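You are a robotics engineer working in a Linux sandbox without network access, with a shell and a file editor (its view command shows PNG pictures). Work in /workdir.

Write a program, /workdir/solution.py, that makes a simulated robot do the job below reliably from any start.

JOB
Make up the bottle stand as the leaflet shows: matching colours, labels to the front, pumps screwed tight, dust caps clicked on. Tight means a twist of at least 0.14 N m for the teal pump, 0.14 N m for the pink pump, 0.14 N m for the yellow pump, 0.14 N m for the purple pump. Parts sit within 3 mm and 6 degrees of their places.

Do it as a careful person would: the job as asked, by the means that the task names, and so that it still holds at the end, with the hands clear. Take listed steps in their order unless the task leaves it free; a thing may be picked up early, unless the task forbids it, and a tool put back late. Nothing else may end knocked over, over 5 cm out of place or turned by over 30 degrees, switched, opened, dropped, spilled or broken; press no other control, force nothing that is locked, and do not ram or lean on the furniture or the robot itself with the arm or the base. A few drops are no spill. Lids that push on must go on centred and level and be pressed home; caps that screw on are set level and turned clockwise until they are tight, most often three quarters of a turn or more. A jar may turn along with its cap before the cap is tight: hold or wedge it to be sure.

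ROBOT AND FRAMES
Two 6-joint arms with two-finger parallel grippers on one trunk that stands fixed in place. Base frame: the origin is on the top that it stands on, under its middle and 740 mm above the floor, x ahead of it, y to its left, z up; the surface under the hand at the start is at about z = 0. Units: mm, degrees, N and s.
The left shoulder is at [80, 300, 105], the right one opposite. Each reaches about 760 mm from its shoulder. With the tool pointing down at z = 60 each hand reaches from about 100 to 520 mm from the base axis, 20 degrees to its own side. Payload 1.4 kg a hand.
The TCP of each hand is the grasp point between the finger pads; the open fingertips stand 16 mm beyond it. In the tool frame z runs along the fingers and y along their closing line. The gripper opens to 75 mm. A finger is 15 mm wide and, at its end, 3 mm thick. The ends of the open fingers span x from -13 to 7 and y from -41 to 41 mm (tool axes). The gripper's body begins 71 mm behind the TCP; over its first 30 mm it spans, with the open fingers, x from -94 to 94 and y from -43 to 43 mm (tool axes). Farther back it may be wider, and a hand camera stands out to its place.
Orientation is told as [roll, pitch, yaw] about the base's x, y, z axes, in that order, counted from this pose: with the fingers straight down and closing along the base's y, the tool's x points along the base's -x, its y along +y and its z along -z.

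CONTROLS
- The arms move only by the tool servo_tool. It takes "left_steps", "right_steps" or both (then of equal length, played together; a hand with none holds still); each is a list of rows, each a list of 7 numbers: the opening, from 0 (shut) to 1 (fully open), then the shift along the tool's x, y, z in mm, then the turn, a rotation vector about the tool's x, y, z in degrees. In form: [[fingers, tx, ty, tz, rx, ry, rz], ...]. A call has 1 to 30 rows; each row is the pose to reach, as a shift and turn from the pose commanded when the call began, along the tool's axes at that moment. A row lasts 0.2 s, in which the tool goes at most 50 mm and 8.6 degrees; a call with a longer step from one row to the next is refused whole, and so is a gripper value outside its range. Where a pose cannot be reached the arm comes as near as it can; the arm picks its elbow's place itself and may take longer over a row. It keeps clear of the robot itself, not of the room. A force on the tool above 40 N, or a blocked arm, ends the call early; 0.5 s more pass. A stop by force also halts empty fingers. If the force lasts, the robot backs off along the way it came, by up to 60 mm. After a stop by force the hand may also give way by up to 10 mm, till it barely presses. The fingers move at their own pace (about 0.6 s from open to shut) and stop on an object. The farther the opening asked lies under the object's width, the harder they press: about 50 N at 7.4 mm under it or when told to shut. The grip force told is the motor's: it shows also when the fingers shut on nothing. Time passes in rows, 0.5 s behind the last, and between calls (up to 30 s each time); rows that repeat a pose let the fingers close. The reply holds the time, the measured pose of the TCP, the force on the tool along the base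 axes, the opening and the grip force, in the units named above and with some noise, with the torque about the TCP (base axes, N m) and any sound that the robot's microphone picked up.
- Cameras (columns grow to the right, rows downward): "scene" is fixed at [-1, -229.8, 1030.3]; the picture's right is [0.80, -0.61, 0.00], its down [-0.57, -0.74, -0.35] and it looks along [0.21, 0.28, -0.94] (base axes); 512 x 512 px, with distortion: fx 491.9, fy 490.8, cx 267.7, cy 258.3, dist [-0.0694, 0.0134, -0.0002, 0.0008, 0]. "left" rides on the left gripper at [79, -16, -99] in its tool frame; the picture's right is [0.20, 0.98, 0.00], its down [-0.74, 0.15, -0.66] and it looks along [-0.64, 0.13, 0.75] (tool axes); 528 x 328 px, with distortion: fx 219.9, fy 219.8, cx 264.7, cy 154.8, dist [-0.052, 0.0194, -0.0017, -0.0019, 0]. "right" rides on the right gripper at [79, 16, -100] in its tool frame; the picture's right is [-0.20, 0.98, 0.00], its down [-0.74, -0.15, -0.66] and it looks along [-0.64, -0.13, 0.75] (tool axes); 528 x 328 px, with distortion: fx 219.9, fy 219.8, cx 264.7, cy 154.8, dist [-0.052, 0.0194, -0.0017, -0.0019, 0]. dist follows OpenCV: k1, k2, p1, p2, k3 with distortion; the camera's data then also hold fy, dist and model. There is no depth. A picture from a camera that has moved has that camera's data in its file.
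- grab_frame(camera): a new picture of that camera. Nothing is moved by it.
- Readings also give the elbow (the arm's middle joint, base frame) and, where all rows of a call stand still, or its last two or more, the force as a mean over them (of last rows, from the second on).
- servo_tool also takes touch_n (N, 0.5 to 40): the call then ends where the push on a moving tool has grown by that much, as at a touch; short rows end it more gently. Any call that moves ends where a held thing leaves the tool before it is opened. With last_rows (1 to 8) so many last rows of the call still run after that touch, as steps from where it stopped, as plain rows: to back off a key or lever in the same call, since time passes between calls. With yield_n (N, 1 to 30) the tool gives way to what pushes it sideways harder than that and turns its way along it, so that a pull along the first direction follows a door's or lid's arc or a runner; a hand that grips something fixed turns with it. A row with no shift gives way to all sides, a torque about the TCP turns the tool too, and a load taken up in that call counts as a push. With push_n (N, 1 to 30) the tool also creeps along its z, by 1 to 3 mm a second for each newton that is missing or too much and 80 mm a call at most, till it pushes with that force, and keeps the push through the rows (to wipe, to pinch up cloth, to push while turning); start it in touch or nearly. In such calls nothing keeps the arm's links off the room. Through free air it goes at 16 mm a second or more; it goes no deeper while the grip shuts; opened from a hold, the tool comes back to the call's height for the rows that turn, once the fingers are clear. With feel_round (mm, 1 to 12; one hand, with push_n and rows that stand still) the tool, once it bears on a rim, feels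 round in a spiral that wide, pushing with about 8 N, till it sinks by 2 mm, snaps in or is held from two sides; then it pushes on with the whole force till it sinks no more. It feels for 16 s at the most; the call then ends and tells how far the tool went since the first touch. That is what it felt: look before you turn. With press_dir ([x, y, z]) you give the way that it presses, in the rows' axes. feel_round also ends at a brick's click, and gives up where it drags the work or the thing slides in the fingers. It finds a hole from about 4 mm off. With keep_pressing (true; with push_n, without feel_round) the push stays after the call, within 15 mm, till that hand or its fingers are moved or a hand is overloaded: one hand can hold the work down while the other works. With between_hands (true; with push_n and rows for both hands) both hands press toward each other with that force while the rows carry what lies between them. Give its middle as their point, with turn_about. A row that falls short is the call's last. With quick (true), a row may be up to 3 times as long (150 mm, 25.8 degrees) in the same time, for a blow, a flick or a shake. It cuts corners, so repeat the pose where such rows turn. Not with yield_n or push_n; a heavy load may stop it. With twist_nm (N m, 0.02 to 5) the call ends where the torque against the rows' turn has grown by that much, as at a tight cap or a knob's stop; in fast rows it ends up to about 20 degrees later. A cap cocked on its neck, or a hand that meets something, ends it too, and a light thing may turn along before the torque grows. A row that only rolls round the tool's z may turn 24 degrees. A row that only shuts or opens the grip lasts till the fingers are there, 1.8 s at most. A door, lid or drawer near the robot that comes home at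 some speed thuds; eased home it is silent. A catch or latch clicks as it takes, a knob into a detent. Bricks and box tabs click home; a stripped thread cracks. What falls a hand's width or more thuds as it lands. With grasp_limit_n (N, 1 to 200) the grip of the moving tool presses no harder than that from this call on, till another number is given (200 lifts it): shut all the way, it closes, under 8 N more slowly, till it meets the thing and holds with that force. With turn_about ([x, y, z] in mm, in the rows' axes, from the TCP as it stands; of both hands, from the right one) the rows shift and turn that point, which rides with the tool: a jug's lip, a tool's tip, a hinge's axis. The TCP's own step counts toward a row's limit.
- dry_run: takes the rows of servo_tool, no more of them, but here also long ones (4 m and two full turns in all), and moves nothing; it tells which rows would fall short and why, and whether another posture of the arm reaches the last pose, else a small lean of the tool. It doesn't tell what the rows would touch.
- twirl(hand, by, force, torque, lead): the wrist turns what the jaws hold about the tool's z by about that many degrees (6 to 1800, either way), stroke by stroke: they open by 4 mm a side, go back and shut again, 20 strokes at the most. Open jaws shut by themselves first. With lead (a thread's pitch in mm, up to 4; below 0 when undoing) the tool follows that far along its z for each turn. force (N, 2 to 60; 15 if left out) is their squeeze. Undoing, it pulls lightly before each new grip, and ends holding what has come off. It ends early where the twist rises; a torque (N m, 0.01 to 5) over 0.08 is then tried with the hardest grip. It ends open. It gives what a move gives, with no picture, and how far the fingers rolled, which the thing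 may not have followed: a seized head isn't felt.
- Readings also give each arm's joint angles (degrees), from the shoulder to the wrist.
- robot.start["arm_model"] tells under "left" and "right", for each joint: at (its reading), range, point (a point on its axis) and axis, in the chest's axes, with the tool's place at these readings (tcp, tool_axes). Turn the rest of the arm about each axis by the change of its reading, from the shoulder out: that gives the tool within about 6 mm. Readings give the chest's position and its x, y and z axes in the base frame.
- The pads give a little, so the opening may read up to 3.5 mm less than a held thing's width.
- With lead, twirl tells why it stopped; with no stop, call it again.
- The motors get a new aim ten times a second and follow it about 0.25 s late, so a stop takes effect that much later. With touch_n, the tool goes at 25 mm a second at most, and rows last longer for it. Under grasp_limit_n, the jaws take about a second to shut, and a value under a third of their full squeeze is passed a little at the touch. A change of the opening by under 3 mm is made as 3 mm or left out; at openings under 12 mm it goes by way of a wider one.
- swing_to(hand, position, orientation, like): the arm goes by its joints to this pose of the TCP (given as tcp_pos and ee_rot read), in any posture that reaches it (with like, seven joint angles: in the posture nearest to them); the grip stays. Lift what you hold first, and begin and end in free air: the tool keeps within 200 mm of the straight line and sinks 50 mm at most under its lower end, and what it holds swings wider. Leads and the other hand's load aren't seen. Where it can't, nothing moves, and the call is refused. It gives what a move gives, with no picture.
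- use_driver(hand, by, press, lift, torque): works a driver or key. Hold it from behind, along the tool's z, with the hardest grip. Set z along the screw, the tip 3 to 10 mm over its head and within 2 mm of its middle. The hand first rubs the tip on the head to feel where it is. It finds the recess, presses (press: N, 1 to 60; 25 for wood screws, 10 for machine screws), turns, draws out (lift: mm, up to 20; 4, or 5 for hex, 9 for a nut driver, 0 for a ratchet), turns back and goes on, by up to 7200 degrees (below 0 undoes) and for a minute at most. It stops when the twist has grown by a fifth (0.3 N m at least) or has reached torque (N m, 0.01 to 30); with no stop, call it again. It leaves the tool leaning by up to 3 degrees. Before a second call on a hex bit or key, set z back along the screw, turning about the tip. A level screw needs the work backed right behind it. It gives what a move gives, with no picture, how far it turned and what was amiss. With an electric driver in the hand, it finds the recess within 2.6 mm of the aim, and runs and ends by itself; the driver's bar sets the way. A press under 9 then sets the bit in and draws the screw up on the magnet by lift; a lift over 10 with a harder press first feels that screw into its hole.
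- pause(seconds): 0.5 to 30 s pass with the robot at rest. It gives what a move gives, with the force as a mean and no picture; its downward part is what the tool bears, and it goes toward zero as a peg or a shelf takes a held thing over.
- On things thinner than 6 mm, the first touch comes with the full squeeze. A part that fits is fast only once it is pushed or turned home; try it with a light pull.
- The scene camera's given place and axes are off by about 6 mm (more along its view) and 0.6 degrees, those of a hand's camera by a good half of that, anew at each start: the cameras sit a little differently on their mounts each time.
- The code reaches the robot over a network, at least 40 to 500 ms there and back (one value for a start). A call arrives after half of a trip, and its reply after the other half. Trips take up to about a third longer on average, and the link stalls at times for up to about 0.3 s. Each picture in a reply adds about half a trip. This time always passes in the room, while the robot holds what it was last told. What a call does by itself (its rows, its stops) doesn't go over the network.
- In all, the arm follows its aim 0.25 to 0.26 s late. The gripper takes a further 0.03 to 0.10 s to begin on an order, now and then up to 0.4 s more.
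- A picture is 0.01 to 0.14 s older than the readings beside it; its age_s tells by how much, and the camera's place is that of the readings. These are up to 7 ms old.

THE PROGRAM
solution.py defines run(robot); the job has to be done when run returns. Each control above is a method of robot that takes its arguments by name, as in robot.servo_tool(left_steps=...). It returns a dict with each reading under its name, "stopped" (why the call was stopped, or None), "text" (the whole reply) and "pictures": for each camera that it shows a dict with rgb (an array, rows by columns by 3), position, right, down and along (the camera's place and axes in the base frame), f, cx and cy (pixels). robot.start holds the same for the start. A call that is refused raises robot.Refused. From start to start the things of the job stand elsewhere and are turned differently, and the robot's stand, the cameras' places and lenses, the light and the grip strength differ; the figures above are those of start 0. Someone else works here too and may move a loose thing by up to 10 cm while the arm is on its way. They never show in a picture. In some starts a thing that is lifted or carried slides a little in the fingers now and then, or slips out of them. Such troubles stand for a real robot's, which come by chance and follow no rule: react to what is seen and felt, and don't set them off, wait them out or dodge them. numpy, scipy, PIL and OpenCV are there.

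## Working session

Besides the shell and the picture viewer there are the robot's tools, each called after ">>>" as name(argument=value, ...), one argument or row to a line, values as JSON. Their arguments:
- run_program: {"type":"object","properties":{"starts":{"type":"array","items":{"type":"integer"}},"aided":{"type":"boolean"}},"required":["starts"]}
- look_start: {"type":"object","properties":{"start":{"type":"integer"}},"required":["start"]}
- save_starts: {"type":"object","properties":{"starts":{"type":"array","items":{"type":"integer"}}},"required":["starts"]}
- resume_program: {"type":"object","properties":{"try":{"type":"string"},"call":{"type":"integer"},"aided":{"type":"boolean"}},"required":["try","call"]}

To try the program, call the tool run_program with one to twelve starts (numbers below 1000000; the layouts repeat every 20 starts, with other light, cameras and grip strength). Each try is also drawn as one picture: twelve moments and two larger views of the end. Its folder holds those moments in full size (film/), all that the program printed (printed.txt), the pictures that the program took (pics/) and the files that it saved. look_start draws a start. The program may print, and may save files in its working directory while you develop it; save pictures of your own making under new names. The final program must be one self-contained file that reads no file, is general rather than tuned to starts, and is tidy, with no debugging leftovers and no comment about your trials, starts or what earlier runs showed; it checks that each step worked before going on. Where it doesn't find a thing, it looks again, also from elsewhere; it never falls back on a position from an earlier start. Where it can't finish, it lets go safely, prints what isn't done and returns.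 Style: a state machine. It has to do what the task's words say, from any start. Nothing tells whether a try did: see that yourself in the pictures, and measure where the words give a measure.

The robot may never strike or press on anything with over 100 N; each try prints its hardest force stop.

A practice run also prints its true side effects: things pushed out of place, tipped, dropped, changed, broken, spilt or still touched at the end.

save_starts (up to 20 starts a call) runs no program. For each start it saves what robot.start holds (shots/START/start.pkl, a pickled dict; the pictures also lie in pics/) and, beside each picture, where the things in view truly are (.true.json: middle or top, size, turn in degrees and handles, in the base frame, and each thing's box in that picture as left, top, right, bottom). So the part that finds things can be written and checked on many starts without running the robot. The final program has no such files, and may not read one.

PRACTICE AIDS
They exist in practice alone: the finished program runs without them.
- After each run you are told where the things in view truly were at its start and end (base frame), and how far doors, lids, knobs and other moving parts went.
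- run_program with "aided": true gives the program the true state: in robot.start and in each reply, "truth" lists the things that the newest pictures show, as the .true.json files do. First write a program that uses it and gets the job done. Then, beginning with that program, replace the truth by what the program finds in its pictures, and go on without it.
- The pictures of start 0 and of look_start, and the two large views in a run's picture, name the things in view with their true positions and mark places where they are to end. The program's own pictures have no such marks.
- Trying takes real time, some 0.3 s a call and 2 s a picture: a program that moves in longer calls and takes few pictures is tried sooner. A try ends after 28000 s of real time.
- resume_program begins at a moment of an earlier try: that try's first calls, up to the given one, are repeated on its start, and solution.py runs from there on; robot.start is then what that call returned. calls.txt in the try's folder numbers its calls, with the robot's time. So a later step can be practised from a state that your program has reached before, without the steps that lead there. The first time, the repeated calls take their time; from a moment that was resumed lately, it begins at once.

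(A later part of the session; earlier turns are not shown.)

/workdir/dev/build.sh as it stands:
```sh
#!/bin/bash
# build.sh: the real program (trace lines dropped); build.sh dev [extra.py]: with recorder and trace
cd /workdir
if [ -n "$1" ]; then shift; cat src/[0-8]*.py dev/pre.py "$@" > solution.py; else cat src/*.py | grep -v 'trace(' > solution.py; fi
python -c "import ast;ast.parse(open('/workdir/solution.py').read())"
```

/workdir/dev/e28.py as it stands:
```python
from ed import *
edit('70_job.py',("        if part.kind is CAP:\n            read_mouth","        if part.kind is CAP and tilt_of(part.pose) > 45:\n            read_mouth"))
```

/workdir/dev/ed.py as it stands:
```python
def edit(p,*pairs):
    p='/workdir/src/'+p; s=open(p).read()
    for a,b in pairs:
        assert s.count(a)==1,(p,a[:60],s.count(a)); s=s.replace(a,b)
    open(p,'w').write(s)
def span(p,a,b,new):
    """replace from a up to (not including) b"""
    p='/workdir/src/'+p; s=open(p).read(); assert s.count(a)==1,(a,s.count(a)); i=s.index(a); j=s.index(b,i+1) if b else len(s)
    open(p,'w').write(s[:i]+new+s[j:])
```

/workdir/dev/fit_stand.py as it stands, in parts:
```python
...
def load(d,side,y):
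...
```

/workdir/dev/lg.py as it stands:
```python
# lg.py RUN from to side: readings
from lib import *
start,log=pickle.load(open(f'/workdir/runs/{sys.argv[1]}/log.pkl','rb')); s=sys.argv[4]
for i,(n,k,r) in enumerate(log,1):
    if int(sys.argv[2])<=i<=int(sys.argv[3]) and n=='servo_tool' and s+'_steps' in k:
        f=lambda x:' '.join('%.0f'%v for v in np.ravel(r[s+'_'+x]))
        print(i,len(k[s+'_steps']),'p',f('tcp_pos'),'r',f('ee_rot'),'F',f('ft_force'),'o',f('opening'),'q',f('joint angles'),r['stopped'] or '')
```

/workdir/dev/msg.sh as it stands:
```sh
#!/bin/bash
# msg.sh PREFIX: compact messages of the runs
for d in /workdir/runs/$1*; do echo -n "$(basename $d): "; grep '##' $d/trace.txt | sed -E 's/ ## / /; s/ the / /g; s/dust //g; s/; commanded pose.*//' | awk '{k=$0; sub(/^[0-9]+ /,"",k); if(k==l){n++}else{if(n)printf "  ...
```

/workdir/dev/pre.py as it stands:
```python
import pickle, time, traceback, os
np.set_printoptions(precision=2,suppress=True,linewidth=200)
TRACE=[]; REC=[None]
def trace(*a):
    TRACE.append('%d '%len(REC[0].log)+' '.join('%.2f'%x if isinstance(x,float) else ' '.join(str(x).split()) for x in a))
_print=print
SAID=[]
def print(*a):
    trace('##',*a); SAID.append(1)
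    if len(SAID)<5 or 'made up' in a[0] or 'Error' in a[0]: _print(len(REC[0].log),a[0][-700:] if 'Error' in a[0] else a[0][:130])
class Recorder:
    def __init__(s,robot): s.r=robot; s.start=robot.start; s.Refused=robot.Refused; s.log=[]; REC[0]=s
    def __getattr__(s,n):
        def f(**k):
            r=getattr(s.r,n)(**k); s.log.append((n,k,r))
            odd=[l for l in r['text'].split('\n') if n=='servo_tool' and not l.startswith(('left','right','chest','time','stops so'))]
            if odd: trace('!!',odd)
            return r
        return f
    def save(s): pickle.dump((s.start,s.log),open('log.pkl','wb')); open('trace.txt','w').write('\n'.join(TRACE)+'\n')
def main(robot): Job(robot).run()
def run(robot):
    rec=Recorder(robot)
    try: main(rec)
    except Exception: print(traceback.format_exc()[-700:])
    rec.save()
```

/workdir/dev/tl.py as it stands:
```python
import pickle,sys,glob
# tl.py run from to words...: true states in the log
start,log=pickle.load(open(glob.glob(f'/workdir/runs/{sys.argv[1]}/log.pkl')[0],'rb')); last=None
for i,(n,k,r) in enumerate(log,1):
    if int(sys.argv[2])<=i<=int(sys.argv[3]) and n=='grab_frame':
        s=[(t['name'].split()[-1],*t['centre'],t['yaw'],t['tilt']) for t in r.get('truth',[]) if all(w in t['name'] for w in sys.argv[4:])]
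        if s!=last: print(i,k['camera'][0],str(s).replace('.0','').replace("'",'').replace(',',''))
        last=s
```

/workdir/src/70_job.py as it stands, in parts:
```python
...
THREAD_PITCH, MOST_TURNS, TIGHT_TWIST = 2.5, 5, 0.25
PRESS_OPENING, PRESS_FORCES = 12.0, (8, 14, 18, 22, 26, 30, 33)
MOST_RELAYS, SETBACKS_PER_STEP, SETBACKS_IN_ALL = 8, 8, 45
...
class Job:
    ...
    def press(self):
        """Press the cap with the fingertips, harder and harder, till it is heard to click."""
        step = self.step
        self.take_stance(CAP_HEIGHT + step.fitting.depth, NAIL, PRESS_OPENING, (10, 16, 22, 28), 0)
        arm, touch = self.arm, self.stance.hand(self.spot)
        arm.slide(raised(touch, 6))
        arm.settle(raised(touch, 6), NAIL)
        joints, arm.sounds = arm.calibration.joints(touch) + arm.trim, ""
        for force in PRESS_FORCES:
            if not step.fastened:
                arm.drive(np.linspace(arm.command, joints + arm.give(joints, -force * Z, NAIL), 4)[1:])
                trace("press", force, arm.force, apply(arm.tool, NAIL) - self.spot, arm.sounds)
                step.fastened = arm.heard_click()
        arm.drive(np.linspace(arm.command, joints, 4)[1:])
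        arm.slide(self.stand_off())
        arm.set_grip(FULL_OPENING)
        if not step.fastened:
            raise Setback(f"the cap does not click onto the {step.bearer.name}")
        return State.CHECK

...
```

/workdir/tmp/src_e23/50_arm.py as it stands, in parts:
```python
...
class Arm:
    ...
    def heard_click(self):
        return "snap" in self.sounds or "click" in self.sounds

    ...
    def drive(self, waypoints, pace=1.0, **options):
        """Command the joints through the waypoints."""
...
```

```bash
cd /workdir; for s in 78 90; do echo == $s; grep -E ' press | stance |seat dust' runs/026_start$s/trace.txt | tail -14 | cut -c1-150; done; ls runs/026_start78; python - <<'E'
import pickle
for s in (78,90):
    start,log=pickle.load(open(f'/workdir/runs/026_start{s}/log.pkl','rb'))
    print(s,[(i,r.get('heard')) for i,(n,k,r) in enumerate(log,1) if r.get('heard')])
    t=[t for t in log[-4][2].get('truth',[]) if 'cap' in t['name']]; print(t[:1])
E
```

```text
== 78
681 seat dust cap 0.82 [ 0.26 -0.11 1.15 -0.07 -0.03 0. ] [0. 0. 0. 0.]
717 seat dust cap 0.80 [ 0.04 -0.83 2.1 -0. -0.01 -0. ] [0. 0. 0. 0.]
719 stance right 10 1
722 press 8 [ 1.2 0.4 10.1] [-1.01 -0.3 1.11] 
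723 press 14 [-0.8 0. 13.5] [-0.93 -0.25 0.2 ] 
724 press 18 [ 0.1 -0.2 17.7] [-0.73 0.18 -0.6 ] snap
728 seat dust cap 0.83 [-0.15 -0. 0.58 0.01 -0.02 -0. ] [0. 0. 0. 0.]
756 seat dust cap 0.81 [-0. -0.3 1.87 -0.03 0.04 0. ] [0. 0. 0. 0.]
758 stance right 10 1
765 seat dust cap 0.78 [ 0.02 0.07 1.89 -0.02 0.05 0. ] [0. 0. 0. 0.]
767 seat dust cap 0.76 [ 0.5 -1.53 0.96 -0. -0.04 0. ] [0. 0. 0. 0.]
769 seat dust cap 0.80 [-0.09 -0.45 1.28 0.05 -0.01 0. ] [0. 0. 0. 0.]
771 seat dust cap 0.80 [ 0.05 -0.23 0.75 -0.02 -0.03 -0. ] [0. 0. 0. 0.]
773 seat dust cap 0.90 [-0.06 -0.43 2.63 0.06 0.03 -0. ] [0. 0. 0. 0.]
== 90
739 seat dust cap 0.81 [ 0.59 0.32 -0.07 -0.06 -0.01 0. ] [0. 0. 0. 0.]
774 seat dust cap 0.89 [-0.04 -0.06 2.48 0.06 0.04 0. ] [0. 0. 0. 0.]
776 stance right 16 1
784 seat dust cap 0.87 [-0.12 0.21 2.48 0.09 0.05 0. ] [0. 0. 0. 0.]
825 seat dust cap 0.83 [-0.32 0.21 2.21 0.04 0.05 -0. ] [0. 0. 0. 0.]
827 stance left 10 1
830 press 8 [0.5 0. 7.6] [-0.56 0.31 0.73] 
831 press 14 [-1.3 0.8 13. ] [-0.77 0.43 0.33] 
832 press 18 [-0.2 1.2 15.8] [-0.21 0.28 -1.08] snap
836 seat dust cap 0.84 [-0.37 -0.47 0.99 -0.02 0.02 0. ] [0. 0. 0. 0.]
838 seat dust cap 0.90 [ 0.07 -0.11 1.08 -0.05 0.01 -0. ] [0. 0. 0. 0.]
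840 seat dust cap 0.77 [ 0.48 0.51 0.43 0.01 -0.04 0. ] [0. 0. 0. 0.]
842 seat dust cap 0.79 [ 0.38 0.35 -0.06 0.05 -0.02 0. ] [0. 0. 0. 0.]
844 seat dust cap 0.79 [ 0.11 1.05 1.53 -0.13 0.01 0. ] [0. 0. 0. 0.]
calls.txt
film
film.png
log.pkl
pics
printed.txt
solution.py
trace.txt
78 [(633, 'snap'), (677, 'snap'), (724, 'snap'), (753, 'snap')]
[{'name': 'dust cap', 'centre': [320.0, -99.0, 118.0], 'size': [28.0, 28.0, 33.0], 'yaw': 177.0, 'tilt': 0, 'foot_top_z': [102.0, 135.0]}]
90 [(683, 'snap'), (735, 'snap'), (771, 'snap'), (832, 'snap')]
[{'name': 'dust cap', 'centre': [320.0, 202.0, 118.0], 'size': [28.0, 28.0, 33.0], 'yaw': -42.0, 'tilt': 0, 'foot_top_z': [102.0, 135.0]}]
```

```bash
cd /workdir; grep -E '^(74[0-9]|75[0-5]) ' runs/026_start78/trace.txt | cut -c1-130; python dev/lg.py 026_start78 749 755 right;  grep -E '^(76[3-9]|77[0-3]) ' runs/026_start90/trace.txt | cut -c1-130; python dev/lg.py 026_start90 767 773 right; python - <<'E'
import pickle,glob
start,log=pickle.load(open(f'/workdir/runs/026_start78/log.pkl','rb'))
print([l for l in log[752][2]['text'].split('\n') if not l.startswith(('left','right','chest'))])
print([(t['centre'],t['foot_top_z'],t['tilt']) for t in log[-2][2].get('truth',[]) if 'cap' in t['name']])
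E
for d in runs/02[1256]_*; do awk -v d=$d '/ stance .* 1$/{s=$0; getline; if($2!="press") print d, s}' $d/trace.txt; done; cat runs/02[1256]_*/trace.txt | grep ' press .*snap' | awk '{print $3}' | sort -n | uniq -c
```

```text
740 load [ 0. -0.03 0.11 0. -0. 0. ] 24 43 27.10 0.51
740 stand [ 0. -0. 0. 0. 0. 0.] 0 0
740 carry 0.50 0.50
742 load [ 0. -0.13 0.17 -0. -0. 0. ] 30 44 27.10 0.30
742 stand [-0.05 0.21 0.54 0.11 0.01 0.04] 47 48
742 aim [ 0.96 0.06 0.19 -0. 0. -0. ] 39 42
744 load [ 0. -0.11 -0.11 -0. -0. 0. ] 29 44 27.10 0.33
744 stand [ 0.95 -0.77 -1.38 -0.01 -0.35 -0.13] 65 67
744 aim [ 0.92 -0.34 0.22 0. 0. 0. ] 26 30
746 catch 27 0.00 0.00 0.00 0.76 -0.05 17.36 [ 1.2 -0.5 0.8]
748 load [ 0. 0.06 -0.06 -0. -0. -0. ] 34 44 26.90 0.32
748 stand [ 0.94 -0.64 -0.95 0.01 -0.2 -0.24] 69 71
748 aim [0. 0. 0. 0. 0. 0.] 0 0
750 catch 5 0.00 0.00 0.00 -0.73 -0.04 0.14 [ 2.3 -0.5 4.6]
751 down 0.24 [ 2.7 -0.1 4.3]
753 !! ['heard: snap']
749 11 p 319 -302 136 r 0 -6 -0 F -2 0 -2 o 27 q -1 1 0 100 72 90 -0 
750 5 p 318 -302 128 r 0 -6 -0 F 2 -0 5 o 27 q -1 1 0 102 70 90 -0 
751 1 p 318 -302 129 r 0 -6 -0 F 3 -0 4 o 27 q -1 1 0 102 70 90 -0 
752 1 p 318 -302 129 r 0 -7 -1 F -0 -0 1 o 27 q -1 0 0 102 70 90 -0 
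753 4 p 318 -303 129 r 0 -6 -1 F -1 -0 -1 o 43 q -1 1 0 102 70 90 -0 
754 5 p 318 -301 161 r 0 -7 -0 F -2 -0 -1 o 43 q -1 1 0 95 78 90 -0 
755 3 p 322 -302 169 r 0 -8 -4 F -0 -0 -1 o 75 q -1 0 0 93 78 90 4 
763 catch 27 0.00 0.00 0.00 0.19 -0.09 15.96 [1.2 1.4 0.4]
765 load [-0. 0.09 0.02 0. 0. 0. ] 33 33 26.50 0.48
765 stand [ 0.28 0.21 0.25 0.07 -0.09 -0.03] 251 255
765 aim [-0.01 -0.04 -0.01 -0. -0. 0. ] 9 17
768 catch 5 0.00 0.00 0.00 1.20 0.25 -0.08 [2. 1.9 6.9]
769 down 0.22 [1.1 1.6 3.9]
771 !! ['heard: snap']
767 11 p 316 7 143 r -2 -19 48 F 0 -2 -2 o 26 q 51 21 0 75 65 93 3 
768 5 p 316 8 134 r -2 -19 48 F 2 2 7 o 26 q 51 21 0 78 63 94 3 
769 1 p 317 8 134 r -2 -19 48 F 1 2 4 o 26 q 51 21 0 78 62 94 3 
770 1 p 317 8 134 r -2 -19 48 F 0 -1 1 o 26 q 51 21 0 78 63 94 3 
771 4 p 317 8 134 r -2 -19 48 F 1 0 2 o 43 q 51 21 0 78 62 94 3 
772 5 p 317 6 169 r -2 -19 48 F -1 -0 -0 o 43 q 51 22 0 69 71 93 3 
773 3 p 322 11 180 r -3 -20 52 F -2 -0 -1 o 75 q 51 23 0 65 72 93 -1 
['time_s: 1347.0', 'heard: snap']
[([320.0, -99.0, 118.0], [102.0, 135.0], 0), ([320.0, -234.0, 118.0], [102.0, 135.0], 0), ([320.0, -302.0, 119.0], [103.0, 136.0], 0), ([320.0, -166.0, 118.0], [102.0, 135.0], 0)]
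runs/026_start78 758 stance right 10 1
runs/026_start90 776 stance right 16 1
     13 14
     82 18awk: fatal: cannot open file `runs/022_start49/trace.txt' for reading: No such file or directory
awk: fatal: cannot open file `runs/022_start55/trace.txt' for reading: No such file or directory
```

```bash
cd /workdir/dev; cat > e29.py <<'E'
from ed import *
edit('70_job.py',("PRESS_OPENING, PRESS_FORCES = 12.0, (8, 14, 18, 22, 26, 30, 33)","PRESS_OPENING, PRESS_FORCES, FIRM_PRESS = 12.0, (8, 14, 18, 22, 26, 30), 22"),
('''"""Press the cap with the fingertips, harder and harder, till it is heard to click."""''','''"""Press the cap home firmly with the fingertips, and harder still till it is heard to click."""'''),
("            if not step.fastened:\n                arm.drive(","            if force <= FIRM_PRESS or not arm.heard_click():\n                arm.drive("),
("                step.fastened = arm.heard_click()\n","        step.fastened |= arm.heard_click()\n"))
E
python e29.py; cd ..; cat dev/ev.py | head -30; dev/msg.sh 026; grep -h wobbled runs/026_*/trace.txt | wc -l; grep -h ' catch ' runs/026_*/trace.txt | awk '{k=$3" "$4" "$5; n[k]++} END{for(k in n) print k,n[k]}' | sort -n; grep -h ' turned ' runs/026_*/trace.txt | awk '{print $3}' | sort -n | tr '\n' ' '
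```

```text
# ev.py PREFIX: things that jumped while no hand was near, and slips of held things (by truth)
from lib import *
for d in sorted(glob.glob(f'/workdir/runs/{sys.argv[1]}*')):
    try: start,log=pickle.load(open(d+'/log.pkl','rb'))
    except Exception: continue
    known={}; caps=[]; out=[]; hands=[]; shut=-1
    for i,(n,k,r) in enumerate(log,1):
        if n=='servo_tool':
            hands+=[(i,np.array(r[s+'_tcp_pos'])) for s in ('left','right') if r[s+'_finger_force']>5]
        if n!='grab_frame': continue
        for t in r.get('truth',[]):
            c=np.array(t['centre'],float); nm=t['name']
            if 'cap' in nm:
                if not any(norm(c-u)<4 for u in caps):
                    if i>115 and not any(norm(c-h)<45 for j,h in hands if j>i-40): out.append(f"{i} cap at {t['centre']} tilt {t['tilt']}")
                    caps.append(c)
                continue
            if nm in known:
                j,u=known[nm]
                if norm(c-u)>3 and not any(norm(c-h)<75 for jj,h in hands if jj>=j-1): out.append(f"{i} {nm} {u.astype(int).tolist()}->{t['centre']} tilt {t['tilt']}")
            known[nm]=(i,c)
    if out: print(d.split('/')[-1],'; '.join(out[:6]).replace(',','').replace('refill ',''))
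026_start68:  | 810 The bottle stand is made up.
026_start78:  | 774 The bottle stand is made up.
026_start79:  | 856 reach: cap is not where it was | 970 The bottle stand is made up.
026_start80:  | 809 The bottle stand is made up.
026_start90:  | 845 The bottle stand is made up.
026_start91:  | 819 The bottle stand is made up.
026_start92:  | 815 The bottle stand is made up.
026_start93:  | 776 The bottle stand is made up.
22
5 -0.01 -1.40 1
5 -1.40 -0.00 1
5 -1.40 -0.01 1
5 -2.80 0.00 1
5 0.00 0.00 32
5 0.00 1.40 1
5 1.40 -0.01 1
5 2.80 -0.01 1
8 -0.00 -1.20 1
8 -1.20 -0.00 3
8 -1.20 0.00 4
8 -1.79 1.21 1
8 -1.81 -1.19 1
8 -2.40 0.01 1
8 0.00 0.00 32
8 0.00 1.20 1
8 1.20 -0.00 1
8 2.40 -0.01 1
23 0.00 0.00 32
27 0.00 0.00 32
70 0.00 0.00 32
1106.00 1106.00 1106.00 1106.00 1106.00 1106.00 1106.00 1106.00 1106.00 1106.00 1106.00 1106.00 1106.00 1127.00 1127.00 1127.00 1127.00 1127.00 1127.00 1127.00 1127.00 1127.00 1127.00 1127.00 1127.00 1148.00 1148.00 1148.00 1148.00 1148.00 1148.00 1148.00 
```

```bash
cd /workdir; grep -l ' catch 5 2.80' runs/026_*/trace.txt;  grep -l ' catch 8 -1.81' runs/026_*/trace.txt; f=$(grep -l ' catch 5 2.80' runs/026_*/trace.txt); grep -B26 -A12 ' catch 5 2.80' $f | grep -v ' stand ' | cut -c1-100; echo; f=$(grep -l ' catch 8 -1.81' runs/026_*/trace.txt); grep -B48 -A4 ' catch 8 -1.81' $f | grep -E 'catch|plan|aim|load' | cut -c1-100
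```

```text
runs/026_start79/trace.txt
runs/026_start79/trace.txt
889 aim [ 1.24 0.41 0.29 -0. 0. 0. ] 33 42
895 catch 27 0.00 0.00 0.00 0.37 -0.38 15.76 [-0.3 0.3 0.7]
897 load [ 0. 0.18 -0.22 0. -0. -0. ] 35 37 26.90 0.23
897 aim [ 0.05 -0.15 -0.01 0. 0. 0. ] 5 9
900 catch 5 0.00 0.00 0.00 1.65 0.06 7.05 [1.5 0.7 5.7]
901 wobbled 6.67 [-0.9 0. 4.6]
903 load [ 0. -0.01 0.1 -0. -0. 0. ] 31 37 26.90 0.20
903 aim [-0.11 0.07 -0.02 -0. -0. 0. ] 5 7
905 catch 5 -1.40 -0.00 0.00 -1.40 0.06 7.19 [1.6 2.1 6.3]
906 wobbled 6.99 [-3.2 -1.8 3.2]
908 load [ 0. -0. 0.11 0. -0. 0. ] 36 37 26.90 0.11
908 aim [ 0.1 -0.12 -0. 0. 0. 0. ] 1 1
910 catch 5 1.40 -0.01 0.00 1.61 0.21 7.41 [0.5 0.6 6.2]
911 wobbled 6.90 [0.1 0.3 5.2]
913 load [-0. -0.07 0.01 -0. 0. 0. ] 33 37 26.90 0.30
913 aim [ 0.06 -0.11 0. 0. 0. 0. ] 6 8
916 catch 5 -2.80 0.00 0.00 -2.33 0.31 7.05 [0.2 0.9 5.8]
917 wobbled 6.84 [-0.5 0.2 3.5]
919 load [ 0. 0. 0.15 0. -0. 0. ] 36 37 26.90 0.29
919 aim [-0.14 0.17 0. -0. -0. -0. ] 1 2
921 catch 5 2.80 -0.01 0.00 3.48 0.04 6.95 [1.4 1.9 7.1]
922 wobbled 6.57 [ 0.1 -0.3 3.7]
924 load [-0. 0.15 -0.14 -0. 0. -0. ] 34 36 26.90 0.24
924 aim [ 0.12 -0.24 -0.01 0. 0. 0. ] 4 9
930 catch 5 0.00 1.40 0.00 0.63 1.78 7.28 [ 0.2 -0.3 6.4]
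931 wobbled 7.08 [-0.6 -0.2 6.2]
933 load [-0. -0.04 0.04 -0. 0. 0. ] 35 37 26.90 0.15
933 aim [ 0.22 -0.26 0.01 0. 0. 0. ] 2 2
939 catch 5 -0.01 -1.40 0.00 1.17 -0.68 1.13 [0.1 0.7 2.8]
940 down 1.63 [3.9 3. 2.7]

347 aim [ 0.38 -0.14 -0.02 0. 0. -0.45] 87 106
349 load [ 0. -0.04 0. -0. -0. -0. ] 90 123 25.50 0.72
349 aim [ 0.66 0.03 0.13 0. 0. -0.4 ] 92 106
353 catch 70 0.00 0.00 0.00 1.21 -0.39 57.91 [0.4 1.5 1.7]
357 load [ 0. -0.07 -0.78 0. 0. 0. ] 46 77 25.50 0.50
357 aim [ 0.72 -0.52 0.12 0. 0. 0.26] 28 71
363 catch 8 0.00 0.00 0.00 0.53 0.25 8.38 [-0.9 -0.3 4.8]
366 load [ 0. 0.01 -0.02 0. 0. 0. ] 46 78 25.50 0.46
366 aim [-0.4 0.36 0.06 -0. -0. -0.29] 51 71
372 catch 8 -1.20 0.00 0.00 -0.07 -0.23 8.55 [-0.3 1.5 4.5]
375 load [ 0. 0.04 -0.01 0. 0. 0. ] 45 77 25.50 0.53
375 aim [ 0.82 -0.57 0.03 0. 0. 0.05] 49 70
381 catch 8 1.20 -0.00 0.00 1.97 0.12 8.49 [0.6 0.5 7.1]
384 load [ 0. -0.02 -0. 0. 0. 0. ] 42 77 25.50 0.22
384 aim [-0.35 0.33 0.04 0. -0. -0.23] 49 71
390 catch 8 -2.40 0.01 0.00 -1.67 -0.41 8.45 [0. 0.6 6.8]
393 load [ 0. 0.01 -0.02 0. 0. -0. ] 45 77 25.50 0.11
393 aim [ 0.54 0.37 0.23 -0. 0. -0.05] 53 69
396 catch 8 2.40 -0.01 0.00 2.82 0.10 8.60 [1.8 3.3 5.6]
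399 load [ 0. 0.01 0.01 0. -0. 0. ] 44 77 25.50 0.25
399 aim [ 0.53 0.22 0.18 -0. 0. -0.1 ] 51 70
403 catch 8 0.00 1.20 0.00 1.29 1.36 8.28 [-0.1 -0.3 4.7]
406 load [ 0. -0.02 0.04 0. -0. 0. ] 49 79 25.50 0.35
406 aim [0.72 0.21 0.2 0. 0. 0.05] 43 70
412 catch 8 -0.00 -1.20 0.00 1.70 -1.55 8.56 [-0.3 1.2 5.6]
415 load [ 0. 0.03 -0.01 0. 0. 0. ] 44 78 25.50 0.23
415 aim [ 0.5 0.46 0.27 -0. 0. 0.09] 55 71
420 catch 8 -1.79 1.21 0.00 -1.88 0.73 8.10 [-1.7 -2.9 2.5]
423 load [ 0. -0.05 0.01 0. 0. 0. ] 45 77 25.50 0.33
423 aim [ 0.86 0.26 0.25 0. 0. -0.03] 41 70
429 catch 8 -1.81 -1.19 0.00 -1.41 -0.33 1.35 [0. 1.1 2.1]
```

```bash
cd /workdir; dev/build.sh dev
```

```text
(no output)
```

>>> run_program(
  starts=[94,95,96,97,98,110,82,89],
  aided=true,
)

```text
start 94: the program ran to its end; ended at 2101 s after 1034 calls; force stops 0; side effects: none; picture: runs/027_start94/film.png
truly, at the start (base frame, mm): teal refill bottle middle [345.0, 417.0, 43.0], turned -108.0 degrees; pink refill bottle middle [207.0, 231.0, 43.0], turned 149.0 degrees; yellow refill bottle middle [204.0, 398.0, 43.0], turned -51.0 degrees; purple refill bottle middle [358.0, 326.0, 43.0], turned -133.0 degrees; teal pump middle [293.0, -166.0, 69.0], turned -88.0 degrees; pink pump middle [183.0, -169.0, 69.0], turned -88.0 degrees; dust cap middle [380.0, -309.0, 17.0], turned -7.0 degrees; yellow pump middle [348.0, -164.0, 69.0], turned -88.0 degrees; dust cap middle [449.0, -116.0, 17.0], turned -116.0 degrees; purple pump middle [238.0, -167.0, 69.0], turned -88.0 degrees; dust cap middle [253.0, -301.0, 17.0], turned -121.0 degrees; pump holder middle [266.0, -166.0, 38.0], turned 2.0 degrees; bottle stand middle [312.0, 100.0, 17.0], turned -90.0 degrees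; bottle stand leaflet middle [607.0, 129.0, 133.0], turned -97.0 degrees
truly, at the end (base frame, mm): teal refill bottle middle [320.0, 202.0, 55.0], turned -90.0 degrees; pink refill bottle middle [320.0, 134.0, 55.0], turned -91.0 degrees; yellow refill bottle middle [321.0, 67.0, 55.0], turned -90.0 degrees; purple refill bottle middle [320.0, -2.0, 55.0], turned -92.0 degrees; teal pump middle [320.0, 202.0, 75.0], turned -35.0 degrees; dust cap middle [321.0, 67.0, 118.0], turned 98.0 degrees; pink pump middle [320.0, 134.0, 75.0], turned -46.0 degrees; dust cap middle [320.0, 134.0, 118.0], turned 49.0 degrees; yellow pump middle [321.0, 67.0, 75.0], turned -54.0 degrees; dust cap middle [320.0, 202.0, 118.0], turned -60.0 degrees; purple pump middle [320.0, -2.0, 75.0], turned -67.0 degrees; dust cap middle [320.0, -2.0, 118.0], turned -140.0 degrees; pump holder middle [266.0, -166.0, 38.0], turned 2.0 degrees; bottle stand middle [313.0, 100.0, 17.0], turned -90.0 degrees
730 reach: no grasp takes the dust cap to its place
740 reach: no grasp takes the dust cap to its place
937 lower: the dust cap catches on the yellow pump
1034 The bottle stand is made up.

start 95: the program ran to its end; ended at 1801 s after 819 calls; force stops 0; side effects: none; picture: runs/027_start95/film.png
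truly, at the start (base frame, mm): teal refill bottle middle [376.0, 303.0, 43.0], turned -71.0 degrees; pink refill bottle middle [129.0, 103.0, 43.0], turned -71.0 degrees; yellow refill bottle middle [169.0, 229.0, 43.0], turned 1.0 degrees; purple refill bottle middle [355.0, 208.0, 43.0], turned -97.0 degrees; teal pump middle [306.0, -206.0, 69.0], turned -90.0 degrees; dust cap middle [169.0, -295.0, 17.0], turned -84.0 degrees; pink pump middle [196.0, -205.0, 69.0], turned -90.0 degrees; dust cap middle [227.0, -328.0, 17.0], turned -78.0 degrees; yellow pump middle [361.0, -206.0, 69.0], turned -90.0 degrees; dust cap middle [335.0, -354.0, 17.0], turned -66.0 degrees; purple pump middle [251.0, -206.0, 69.0], turned -90.0 degrees; dust cap middle [463.0, -392.0, 17.0], turned -117.0 degrees; pump holder middle [278.0, -206.0, 38.0], turned 0.0 degrees; bottle stand leaflet middle [571.0, -31.0, 133.0], turned -79.0 degrees; bottle stand middle [312.0, 0.0, 17.0], turned -90.0 degrees
truly, at the end (base frame, mm): teal refill bottle middle [320.0, 102.0, 55.0], turned -92.0 degrees; pink refill bottle middle [320.0, 34.0, 55.0], turned -91.0 degrees; yellow refill bottle middle [320.0, -34.0, 55.0], turned -91.0 degrees; purple refill bottle middle [320.0, -102.0, 55.0], turned -90.0 degrees; teal pump middle [320.0, 102.0, 75.0], turned -17.0 degrees; dust cap middle [320.0, -34.0, 118.0], turned 111.0 degrees; pink pump middle [320.0, 34.0, 75.0], turned -43.0 degrees; dust cap middle [320.0, -102.0, 118.0], turned -17.0 degrees; yellow pump middle [320.0, -34.0, 75.0], turned -62.0 degrees; dust cap middle [320.0, 102.0, 118.0], turned -3.0 degrees; purple pump middle [320.0, -102.0, 75.0], turned -80.0 degrees; dust cap middle [320.0, 34.0, 118.0],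 turned -52.0 degrees; pump holder middle [278.0, -206.0, 38.0], turned 0.0 degrees; bottle stand middle [313.0, 0.0, 17.0], turned -90.0 degrees
819 The bottle stand is made up.

start 96: the program ran to its end; ended at 1588 s after 784 calls; force stops 0; side effects: none; picture: runs/027_start96/film.png
truly, at the start (base frame, mm): teal refill bottle middle [401.0, 191.0, 43.0], turned 169.0 degrees; pink refill bottle middle [212.0, 61.0, 43.0], turned -97.0 degrees; yellow refill bottle middle [204.0, 186.0, 43.0], turned -120.0 degrees; purple refill bottle middle [389.0, 105.0, 43.0], turned -80.0 degrees; teal pump middle [340.0, -349.0, 69.0], turned -97.0 degrees; dust cap middle [102.0, -429.0, 17.0], turned -25.0 degrees; pink pump middle [231.0, -336.0, 69.0], turned -97.0 degrees; dust cap middle [243.0, -537.0, 17.0], turned -110.0 degrees; yellow pump middle [395.0, -355.0, 69.0], turned -97.0 degrees; dust cap middle [360.0, -447.0, 17.0], turned 158.0 degrees; purple pump middle [286.0, -342.0, 69.0], turned -97.0 degrees; dust cap middle [299.0, -545.0, 17.0], turned -109.0 degrees; pump holder middle [313.0, -346.0, 38.0], turned -7.0 degrees; bottle stand middle [312.0, -100.0, 17.0], turned -90.0 degrees; bottle stand leaflet middle [605.0, -57.0, 133.0], turned -77.0 degrees
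truly, at the end (base frame, mm): teal refill bottle middle [320.0, 2.0, 55.0], turned -91.0 degrees; pink refill bottle middle [320.0, -66.0, 55.0], turned -92.0 degrees; yellow refill bottle middle [320.0, -134.0, 55.0], turned -90.0 degrees; purple refill bottle middle [320.0, -202.0, 55.0], turned -92.0 degrees; teal pump middle [320.0, 2.0, 75.0], turned -26.0 degrees; dust cap middle [320.0, -202.0, 118.0], turned 4.0 degrees; pink pump middle [320.0, -66.0, 75.0], turned -54.0 degrees; dust cap middle [320.0, -66.0, 118.0], turned -4.0 degrees; yellow pump middle [320.0, -134.0, 75.0], turned -61.0 degrees; dust cap middle [320.0, -134.0, 118.0], turned -131.0 degrees; purple pump middle [320.0, -202.0, 75.0], turned -77.0 degrees; dust cap middle [320.0, 2.0, 118.0], turned -20.0 degrees; pump holder middle [313.0, -346.0, 38.0], turned -7.0 degrees; bottle stand middle [312.0, -100.0, 17.0], turned -90.0 degrees
784 The bottle stand is made up.

start 97: the program ran to its end; ended at 1724 s after 849 calls; force stops 0; side effects: none; picture: runs/027_start97/film.png
truly, at the start (base frame, mm): teal refill bottle middle [343.0, 248.0, 43.0], turned -90.0 degrees; pink refill bottle middle [212.0, 99.0, 43.0], turned -83.0 degrees; yellow refill bottle middle [230.0, 217.0, 43.0], turned -129.0 degrees; purple refill bottle middle [302.0, 92.0, 43.0], turned 65.0 degrees; teal pump middle [324.0, -343.0, 69.0], turned -92.0 degrees; dust cap middle [183.0, -467.0, 17.0], turned 48.0 degrees; pink pump middle [214.0, -339.0, 69.0], turned -92.0 degrees; dust cap middle [251.0, -511.0, 17.0], turned -57.0 degrees; yellow pump middle [379.0, -345.0, 69.0], turned -92.0 degrees; dust cap middle [245.0, -461.0, 17.0], turned -85.0 degrees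; purple pump middle [269.0, -341.0, 69.0], turned -92.0 degrees; dust cap middle [346.0, -548.0, 17.0], turned -76.0 degrees; pump holder middle [296.0, -342.0, 38.0], turned -2.0 degrees; bottle stand middle [312.0, -100.0, 17.0], turned -90.0 degrees; bottle stand leaflet middle [620.0, -50.0, 133.0], turned -79.0 degrees
truly, at the end (base frame, mm): teal refill bottle middle [320.0, 2.0, 55.0], turned -91.0 degrees; pink refill bottle middle [320.0, -66.0, 55.0], turned -91.0 degrees; yellow refill bottle middle [320.0, -134.0, 55.0], turned -90.0 degrees; purple refill bottle middle [320.0, -202.0, 55.0], turned -91.0 degrees; teal pump middle [320.0, 2.0, 75.0], turned -46.0 degrees; dust cap middle [320.0, 2.0, 118.0], turned 102.0 degrees; pink pump middle [320.0, -66.0, 75.0], turned -45.0 degrees; dust cap middle [320.0, -66.0, 118.0], turned 43.0 degrees; yellow pump middle [320.0, -134.0, 75.0], turned -62.0 degrees; dust cap middle [320.0, -134.0, 118.0], turned -26.0 degrees; purple pump middle [320.0, -202.0, 75.0], turned -60.0 degrees; dust cap middle [320.0, -202.0, 118.0], turned -17.0 degrees; pump holder middle [296.0, -342.0, 38.0], turned -2.0 degrees; bottle stand middle [313.0, -100.0, 17.0], turned -90.0 degrees
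620 reach: the dust cap is not where it was
849 The bottle stand is made up.

start 98: the program ran to its end; ended at 1516 s after 782 calls; force stops 0; side effects: none; picture: runs/027_start98/film.png
truly, at the start (base frame, mm): teal refill bottle middle [343.0, 142.0, 43.0], turned -52.0 degrees; pink refill bottle middle [138.0, -55.0, 43.0], turned -95.0 degrees; yellow refill bottle middle [265.0, 64.0, 43.0], turned 54.0 degrees; purple refill bottle middle [337.0, 2.0, 43.0], turned -129.0 degrees; teal pump middle [325.0, -451.0, 69.0], turned -83.0 degrees; dust cap middle [131.0, -434.0, 17.0], turned 133.0 degrees; pink pump middle [216.0, -464.0, 69.0], turned -83.0 degrees; dust cap middle [192.0, -562.0, 17.0], turned -71.0 degrees; yellow pump middle [379.0, -444.0, 69.0], turned -83.0 degrees; dust cap middle [402.0, -569.0, 17.0], turned -63.0 degrees; purple pump middle [270.0, -457.0, 69.0], turned -83.0 degrees; dust cap middle [253.0, -643.0, 17.0], turned 95.0 degrees; pump holder middle [298.0, -454.0, 38.0], turned 7.0 degrees
truly, at the end (base frame, mm): teal refill bottle middle [320.0, -98.0, 55.0], turned -91.0 degrees; pink refill bottle middle [320.0, -166.0, 55.0], turned -90.0 degrees; yellow refill bottle middle [320.0, -234.0, 55.0], turned -90.0 degrees; purple refill bottle middle [320.0, -302.0, 55.0], turned -91.0 degrees; teal pump middle [320.0, -98.0, 75.0], turned -42.0 degrees; dust cap middle [320.0, -302.0, 118.0], turned 152.0 degrees; pink pump middle [320.0, -166.0, 75.0], turned -42.0 degrees; dust cap middle [320.0, -98.0, 118.0], turned 1.0 degrees; yellow pump middle [320.0, -234.0, 75.0], turned -50.0 degrees; dust cap middle [320.0, -234.0, 118.0], turned -23.0 degrees; purple pump middle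 [320.0, -302.0, 75.0], turned -61.0 degrees; dust cap middle [320.0, -166.0, 118.0], turned -174.0 degrees; pump holder middle [298.0, -454.0, 38.0], turned 7.0 degrees; bottle stand middle [312.0, -200.0, 17.0], turned -90.0 degrees; bottle stand leaflet middle [568.0, -124.0, 133.0], turned -100.0 degrees
782 The bottle stand is made up.

start 110: the program ran to its end; ended at 2119 s after 933 calls; force stops 0; side effects: none; picture: runs/027_start110/film.png
truly, at the start (base frame, mm): teal refill bottle middle [358.0, 428.0, 43.0], turned -97.0 degrees; pink refill bottle middle [257.0, 332.0, 43.0], turned -106.0 degrees; yellow refill bottle middle [154.0, 360.0, 43.0], turned 90.0 degrees; purple refill bottle middle [424.0, 300.0, 43.0], turned -100.0 degrees; teal pump middle [349.0, -142.0, 69.0], turned -102.0 degrees; pink pump middle [242.0, -119.0, 69.0], turned -102.0 degrees; dust cap middle [272.0, -314.0, 17.0], turned -82.0 degrees; yellow pump middle [403.0, -153.0, 69.0], turned -102.0 degrees; dust cap middle [357.0, -245.0, 17.0], turned 5.0 degrees; purple pump middle [295.0, -130.0, 69.0], turned -102.0 degrees; dust cap middle [379.0, -338.0, 17.0], turned -102.0 degrees; pump holder middle [322.0, -136.0, 38.0], turned -12.0 degrees; bottle stand leaflet middle [588.0, 193.0, 133.0], turned -93.0 degrees; bottle stand middle [312.0, 100.0, 17.0], turned -90.0 degrees
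truly, at the end (base frame, mm): teal refill bottle middle [320.0, 202.0, 55.0], turned -90.0 degrees; pink refill bottle middle [320.0, 134.0, 55.0], turned -90.0 degrees; yellow refill bottle middle [320.0, 66.0, 55.0], turned -91.0 degrees; purple refill bottle middle [320.0, -2.0, 55.0], turned -91.0 degrees; teal pump middle [320.0, 202.0, 75.0], turned -69.0 degrees; dust cap middle [320.0, 202.0, 118.0], turned -30.0 degrees; pink pump middle [320.0, 134.0, 75.0], turned -75.0 degrees; dust cap middle [320.0, -2.0, 118.0], turned -49.0 degrees; yellow pump middle [320.0, 66.0, 75.0], turned -56.0 degrees; dust cap middle [320.0, 66.0, 118.0], turned 56.0 degrees; purple pump middle [320.0, -2.0, 75.0], turned -53.0 degrees; dust cap middle [320.0, 134.0, 118.0], turned -41.0 degrees; pump holder middle [322.0, -136.0, 38.0], turned -12.0 degrees; bottle stand middle [313.0, 100.0, 17.0], turned -90.0 degrees; bottle stand leaflet middle [588.0, 193.0, 133.0], turned -93.0 degrees
933 The bottle stand is made up.

start 82: the program ran to its end; ended at 1415 s after 790 calls; force stops 0; side effects: none; picture: runs/027_start82/film.png
truly, at the start (base frame, mm): teal refill bottle middle [402.0, 541.0, 43.0], turned -76.0 degrees; pink refill bottle middle [234.0, 419.0, 43.0], turned -117.0 degrees; yellow refill bottle middle [128.0, 422.0, 43.0], turned -88.0 degrees; purple refill bottle middle [307.0, 461.0, 43.0], turned 76.0 degrees; teal pump middle [369.0, -31.0, 69.0], turned -97.0 degrees; dust cap middle [203.0, -141.0, 17.0], turned -107.0 degrees; pink pump middle [259.0, -18.0, 69.0], turned -97.0 degrees; dust cap middle [219.0, -200.0, 17.0], turned -54.0 degrees; yellow pump middle [423.0, -37.0, 69.0], turned -97.0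 degrees; dust cap middle [281.0, -161.0, 17.0], turned -20.0 degrees; purple pump middle [314.0, -25.0, 69.0], turned -97.0 degrees; dust cap middle [404.0, -239.0, 17.0], turned -56.0 degrees; bottle stand middle [312.0, 200.0, 17.0], turned -90.0 degrees; bottle stand leaflet middle [601.0, 307.0, 133.0], turned -73.0 degrees; pump holder middle [341.0, -28.0, 38.0], turned -7.0 degrees
truly, at the end (base frame, mm): teal refill bottle middle [320.0, 302.0, 55.0], turned -92.0 degrees; pink refill bottle middle [320.0, 234.0, 55.0], turned -92.0 degrees; yellow refill bottle middle [320.0, 166.0, 55.0], turned -92.0 degrees; purple refill bottle middle [320.0, 98.0, 55.0], turned -91.0 degrees; teal pump middle [320.0, 302.0, 75.0], turned -70.0 degrees; dust cap middle [320.0, 302.0, 118.0], turned -33.0 degrees; pink pump middle [320.0, 234.0, 75.0], turned -67.0 degrees; dust cap middle [320.0, 234.0, 118.0], turned 4.0 degrees; yellow pump middle [320.0, 166.0, 75.0], turned -87.0 degrees; dust cap middle [320.0, 166.0, 118.0], turned -4.0 degrees; purple pump middle [320.0, 98.0, 75.0], turned -70.0 degrees; dust cap middle [320.0, 98.0, 118.0], turned -8.0 degrees; bottle stand middle [313.0, 200.0, 17.0], turned -90.0 degrees; bottle stand leaflet middle [601.0, 307.0, 133.0], turned -73.0 degrees; pump holder middle [341.0, -28.0, 38.0], turned -7.0 degrees
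790 The bottle stand is made up.

start 89: the program ran to its end; ended at 1387 s after 770 calls; force stops 0; side effects: none; picture: runs/027_start89/film.png
truly, at the start (base frame, mm): teal refill bottle middle [441.0, 587.0, 43.0], turned -48.0 degrees; pink refill bottle middle [138.0, 384.0, 43.0], turned -84.0 degrees; yellow refill bottle middle [174.0, 578.0, 43.0], turned -43.0 degrees; purple refill bottle middle [345.0, 546.0, 43.0], turned -106.0 degrees; teal pump middle [226.0, 52.0, 69.0], turned -90.0 degrees; dust cap middle [116.0, -50.0, 17.0], turned -81.0 degrees; pink pump middle [116.0, 51.0, 69.0], turned -90.0 degrees; dust cap middle [271.0, -180.0, 17.0], turned -75.0 degrees; yellow pump middle [281.0, 53.0, 69.0], turned -90.0 degrees; dust cap middle [390.0, -7.0, 17.0], turned -60.0 degrees; purple pump middle [171.0, 52.0, 69.0], turned -90.0 degrees; dust cap middle [199.0, -39.0, 17.0], turned -76.0 degrees; bottle stand middle [312.0, 300.0, 17.0], turned -90.0 degrees; bottle stand leaflet middle [626.0, 315.0, 133.0], turned -84.0 degrees; pump holder middle [198.0, 52.0, 38.0], turned 0.0 degrees
truly, at the end (base frame, mm): yellow refill bottle middle [320.0, 266.0, 55.0], turned -90.0 degrees; purple refill bottle middle [320.0, 198.0, 55.0], turned -92.0 degrees; dust cap middle [320.0, 266.0, 118.0], turned -14.0 degrees; yellow pump middle [320.0, 266.0, 75.0], turned -60.0 degrees; purple pump middle [320.0, 198.0, 75.0], turned -49.0 degrees; dust cap middle [320.0, 198.0, 118.0], turned -28.0 degrees; bottle stand middle [313.0, 300.0, 17.0], turned -90.0 degrees; pump holder middle [198.0, 52.0, 38.0], turned 0.0 degrees; bottle stand leaflet middle [626.0, 315.0, 133.0], turned -84.0 degrees
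770 The bottle stand is made up.
```

```bash
cd /workdir; python dev/ev.py 027; grep -E 'plan dust|##|examine|confirm dust| catch (5|27) ' runs/027_start94/trace.txt | cut -c1-90; echo; grep -E ' catch (5|8) ' runs/027_start110/trace.txt | cut -c1-60;  python dev/tl.py 027_start94 0 760 cap | cut -c1-160 | head -5
```

```text
027_start97 620 cap at [108.0 -469.0 17.0] tilt 0
622 plan dust cap left 30.00 2.29 0
624 confirm dust cap 0.69 [ 0.63 0.41 -1.57 0. -0. 1.99] [0. 0. 0. 0.]
639 catch 27 0.00 0.00 0.00 -0.82 0.29 17.48 [1.1 0.3 0.5]
645 catch 5 0.00 0.00 0.00 2.34 -0.02 1.43 [ 0.1 -0.3 4.3]
672 plan dust cap right 30.00 2.20 0
676 confirm dust cap 0.86 [ 1.31 1.21 -0.81 0. -0. -0.35] [0. 0. 0. 0.]
693 catch 27 0.00 0.00 0.00 0.52 -0.05 15.97 [1.1 1.4 2.2]
701 catch 5 0.00 0.00 0.00 2.22 -0.42 0.33 [1.9 3. 4. ]
730 ## reach: no grasp takes the dust cap to its place
740 ## reach: no grasp takes the dust cap to its place
746 plan dust cap right 15.00 1.06 0
750 confirm dust cap 0.77 [-0.04 0.2 2.05 -0. -0. -2.27] [0. 0. 0. 0.]
764 catch 27 0.00 0.00 0.00 -0.69 -0.37 14.91 [2. 0.5 2.4]
768 catch 5 0.00 0.00 0.00 0.26 -0.53 0.49 [1.3 1.7 4.4]
791 plan dust cap right -30.00 5.16 0
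796 plan dust cap right -30.00 5.16 0
798 confirm dust cap 0.88 [ 1.82 0.45 1.44 -0. 0. 2.69] [0. 0. 0. 0.]
812 catch 27 0.00 0.00 0.00 -0.24 -1.31 18.24 [0. 0.7 0.6]
819 catch 5 0.00 0.00 0.00 -2.11 -0.24 4.25 [1. 4.4 4.9]
828 catch 5 -1.40 0.00 0.00 -2.47 0.16 4.33 [-0.5 1.9 3.8]
835 catch 5 1.40 -0.00 0.00 -1.98 -0.00 4.27 [0.2 1.4 4. ]
844 catch 5 -2.80 0.00 0.00 -4.16 0.40 4.59 [-1.7 -1.1 3.6]
853 catch 5 2.80 -0.01 0.00 -1.06 -0.49 10.21 [-0.5 0.9 5.8]
862 catch 5 0.01 1.40 0.00 -1.00 0.87 3.79 [-0.5 0.5 6.2]
871 catch 5 -0.01 -1.40 0.00 -2.76 0.39 4.76 [-1.4 -2.9 2.4]
880 catch 5 -2.09 1.41 0.00 -2.12 0.48 5.15 [-0.9 2.6 4.9]
885 catch 5 -2.11 -1.39 0.00 -3.54 -0.24 5.62 [-0.2 3.4 4.7]
894 catch 5 2.11 1.39 0.00 -0.75 0.38 5.05 [0.1 3.7 4.1]
903 catch 5 2.09 -1.41 0.00 -1.29 -1.62 10.54 [-1.6 2.3 6.7]
912 catch 5 -4.20 0.00 0.00 -5.90 0.44 5.66 [-1.3 3.4 5.7]
919 catch 5 4.20 -0.01 0.00 -0.30 -1.08 8.03 [0.3 3.3 4.7]
928 catch 5 -5.60 0.04 0.00 -8.32 -0.24 7.89 [-0.6 2.7 6. ]
935 catch 5 5.60 -0.02 0.00 1.83 -1.03 6.89 [-0.3 1.8 4.6]
937 ## lower: the dust cap catches on the yellow pump
950 catch 27 0.00 0.00 0.00 -0.28 0.15 15.41 [0.9 1.2 0.5]
955 catch 5 0.00 0.00 0.00 -3.31 -0.82 5.44 [-1.3 0.3 4.7]
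961 catch 5 -1.40 -0.01 0.00 -3.23 -0.99 5.79 [0.5 1.2 3.5]
969 catch 5 1.40 0.00 0.00 -2.45 -0.81 5.71 [-0.6 -0.1 3.1]
978 catch 5 -2.80 -0.01 0.00 -5.47 -0.10 6.15 [0.1 2.3 4.4]
984 catch 5 2.80 0.01 0.00 0.03 -0.63 5.60 [0.1 5. 3.3]
993 catch 5 0.00 1.40 0.00 -1.58 0.77 5.73 [0. 1. 3.6]
1001 catch 5 0.00 -1.40 0.00 -1.41 -2.17 -0.95 [-0.6 -2.9 0.1]
1034 ## The bottle stand is made up.

267 catch 8 0.00 0.00 0.00 1.94 0.06 8.93 [0.2 0. 6.5]
273 catch 8 -1.20 0.00 0.00 -1.27 0.05 1.17 [-0.1 0.1 1.5]
369 catch 8 0.00 0.00 0.00 1.27 -0.10 9.15 [0.3 1.8 6.6]
376 catch 8 -1.20 0.00 0.00 0.81 -0.18 8.84 [ 0.5 -0.1 4.3]
384 catch 8 1.20 -0.01 0.00 1.48 0.22 9.06 [1. 0.7 4.5]
391 catch 8 -2.40 0.01 0.00 -0.01 0.20 8.84 [0.6 0.9 4.8]
491 catch 8 0.00 0.00 0.00 0.45 -0.28 1.45 [1.5 1.1 2.5]
582 catch 8 0.00 0.00 0.00 2.94 -0.01 8.19 [-2.2 1. 6.9]
588 catch 8 -1.20 -0.00 0.00 -0.51 0.04 1.27 [ 0.2 -0.7 1.1]
686 catch 5 0.00 0.00 0.00 1.64 -0.63 0.64 [3.2 5.6 2.9]
739 catch 5 0.00 0.00 0.00 1.12 -0.61 0.85 [1.6 1.5 3.5]
787 catch 5 0.00 0.00 0.00 0.63 -0.39 0.53 [2.7 2.9 3.9]
843 catch 5 0.00 0.00 0.00 7.83 0.83 9.04 [-2.1 -0.1 3.9]
849 catch 5 -1.40 0.00 0.00 6.10 1.14 9.23 [-2.1 1.4 5. ]
858 catch 5 1.40 0.01 0.00 8.68 0.16 9.49 [-1.6 0.4 5.6]
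867 catch 5 -2.80 -0.00 0.00 4.09 0.80 7.57 [-0.6 0.4 4.3]
876 catch 5 2.80 -0.00 0.00 9.71 0.50 9.95 [-1.7 1. 5.3]
885 catch 5 -0.00 1.40 0.00 8.26 2.63 9.20 [-0.6 1. 3.3]
894 catch 5 0.00 -1.40 0.00 9.20 -1.22 8.73 [-2.2 1.6 5.2]
903 catch 5 -2.10 1.40 0.00 2.11 1.42 1.27 [ 0.2 -1. 2. ]
5 l [(cap 380 -309 17 -7 0) (cap 449 -116 17 -116 0) (cap 253 -301 17 -121 0)]
19 l [(cap 138 -266 17 -77 0) (cap 380 -309 17 -7 0) (cap 449 -116 17 -116 0) (cap 253 -301 17 -121 0)]
21 l [(cap 380 -309 17 -7 0) (cap 449 -116 17 -116 0) (cap 253 -301 17 -121 0)]
34 l [(cap 138 -266 17 -77 0) (cap 380 -309 17 -7 0) (cap 449 -116 17 -116 0) (cap 253 -301 17 -121 0)]
79 r [(cap 138 -266 17 -77 0) (cap 380 -309 17 -7 0) (cap 253 -301 17 -121 0)]
```

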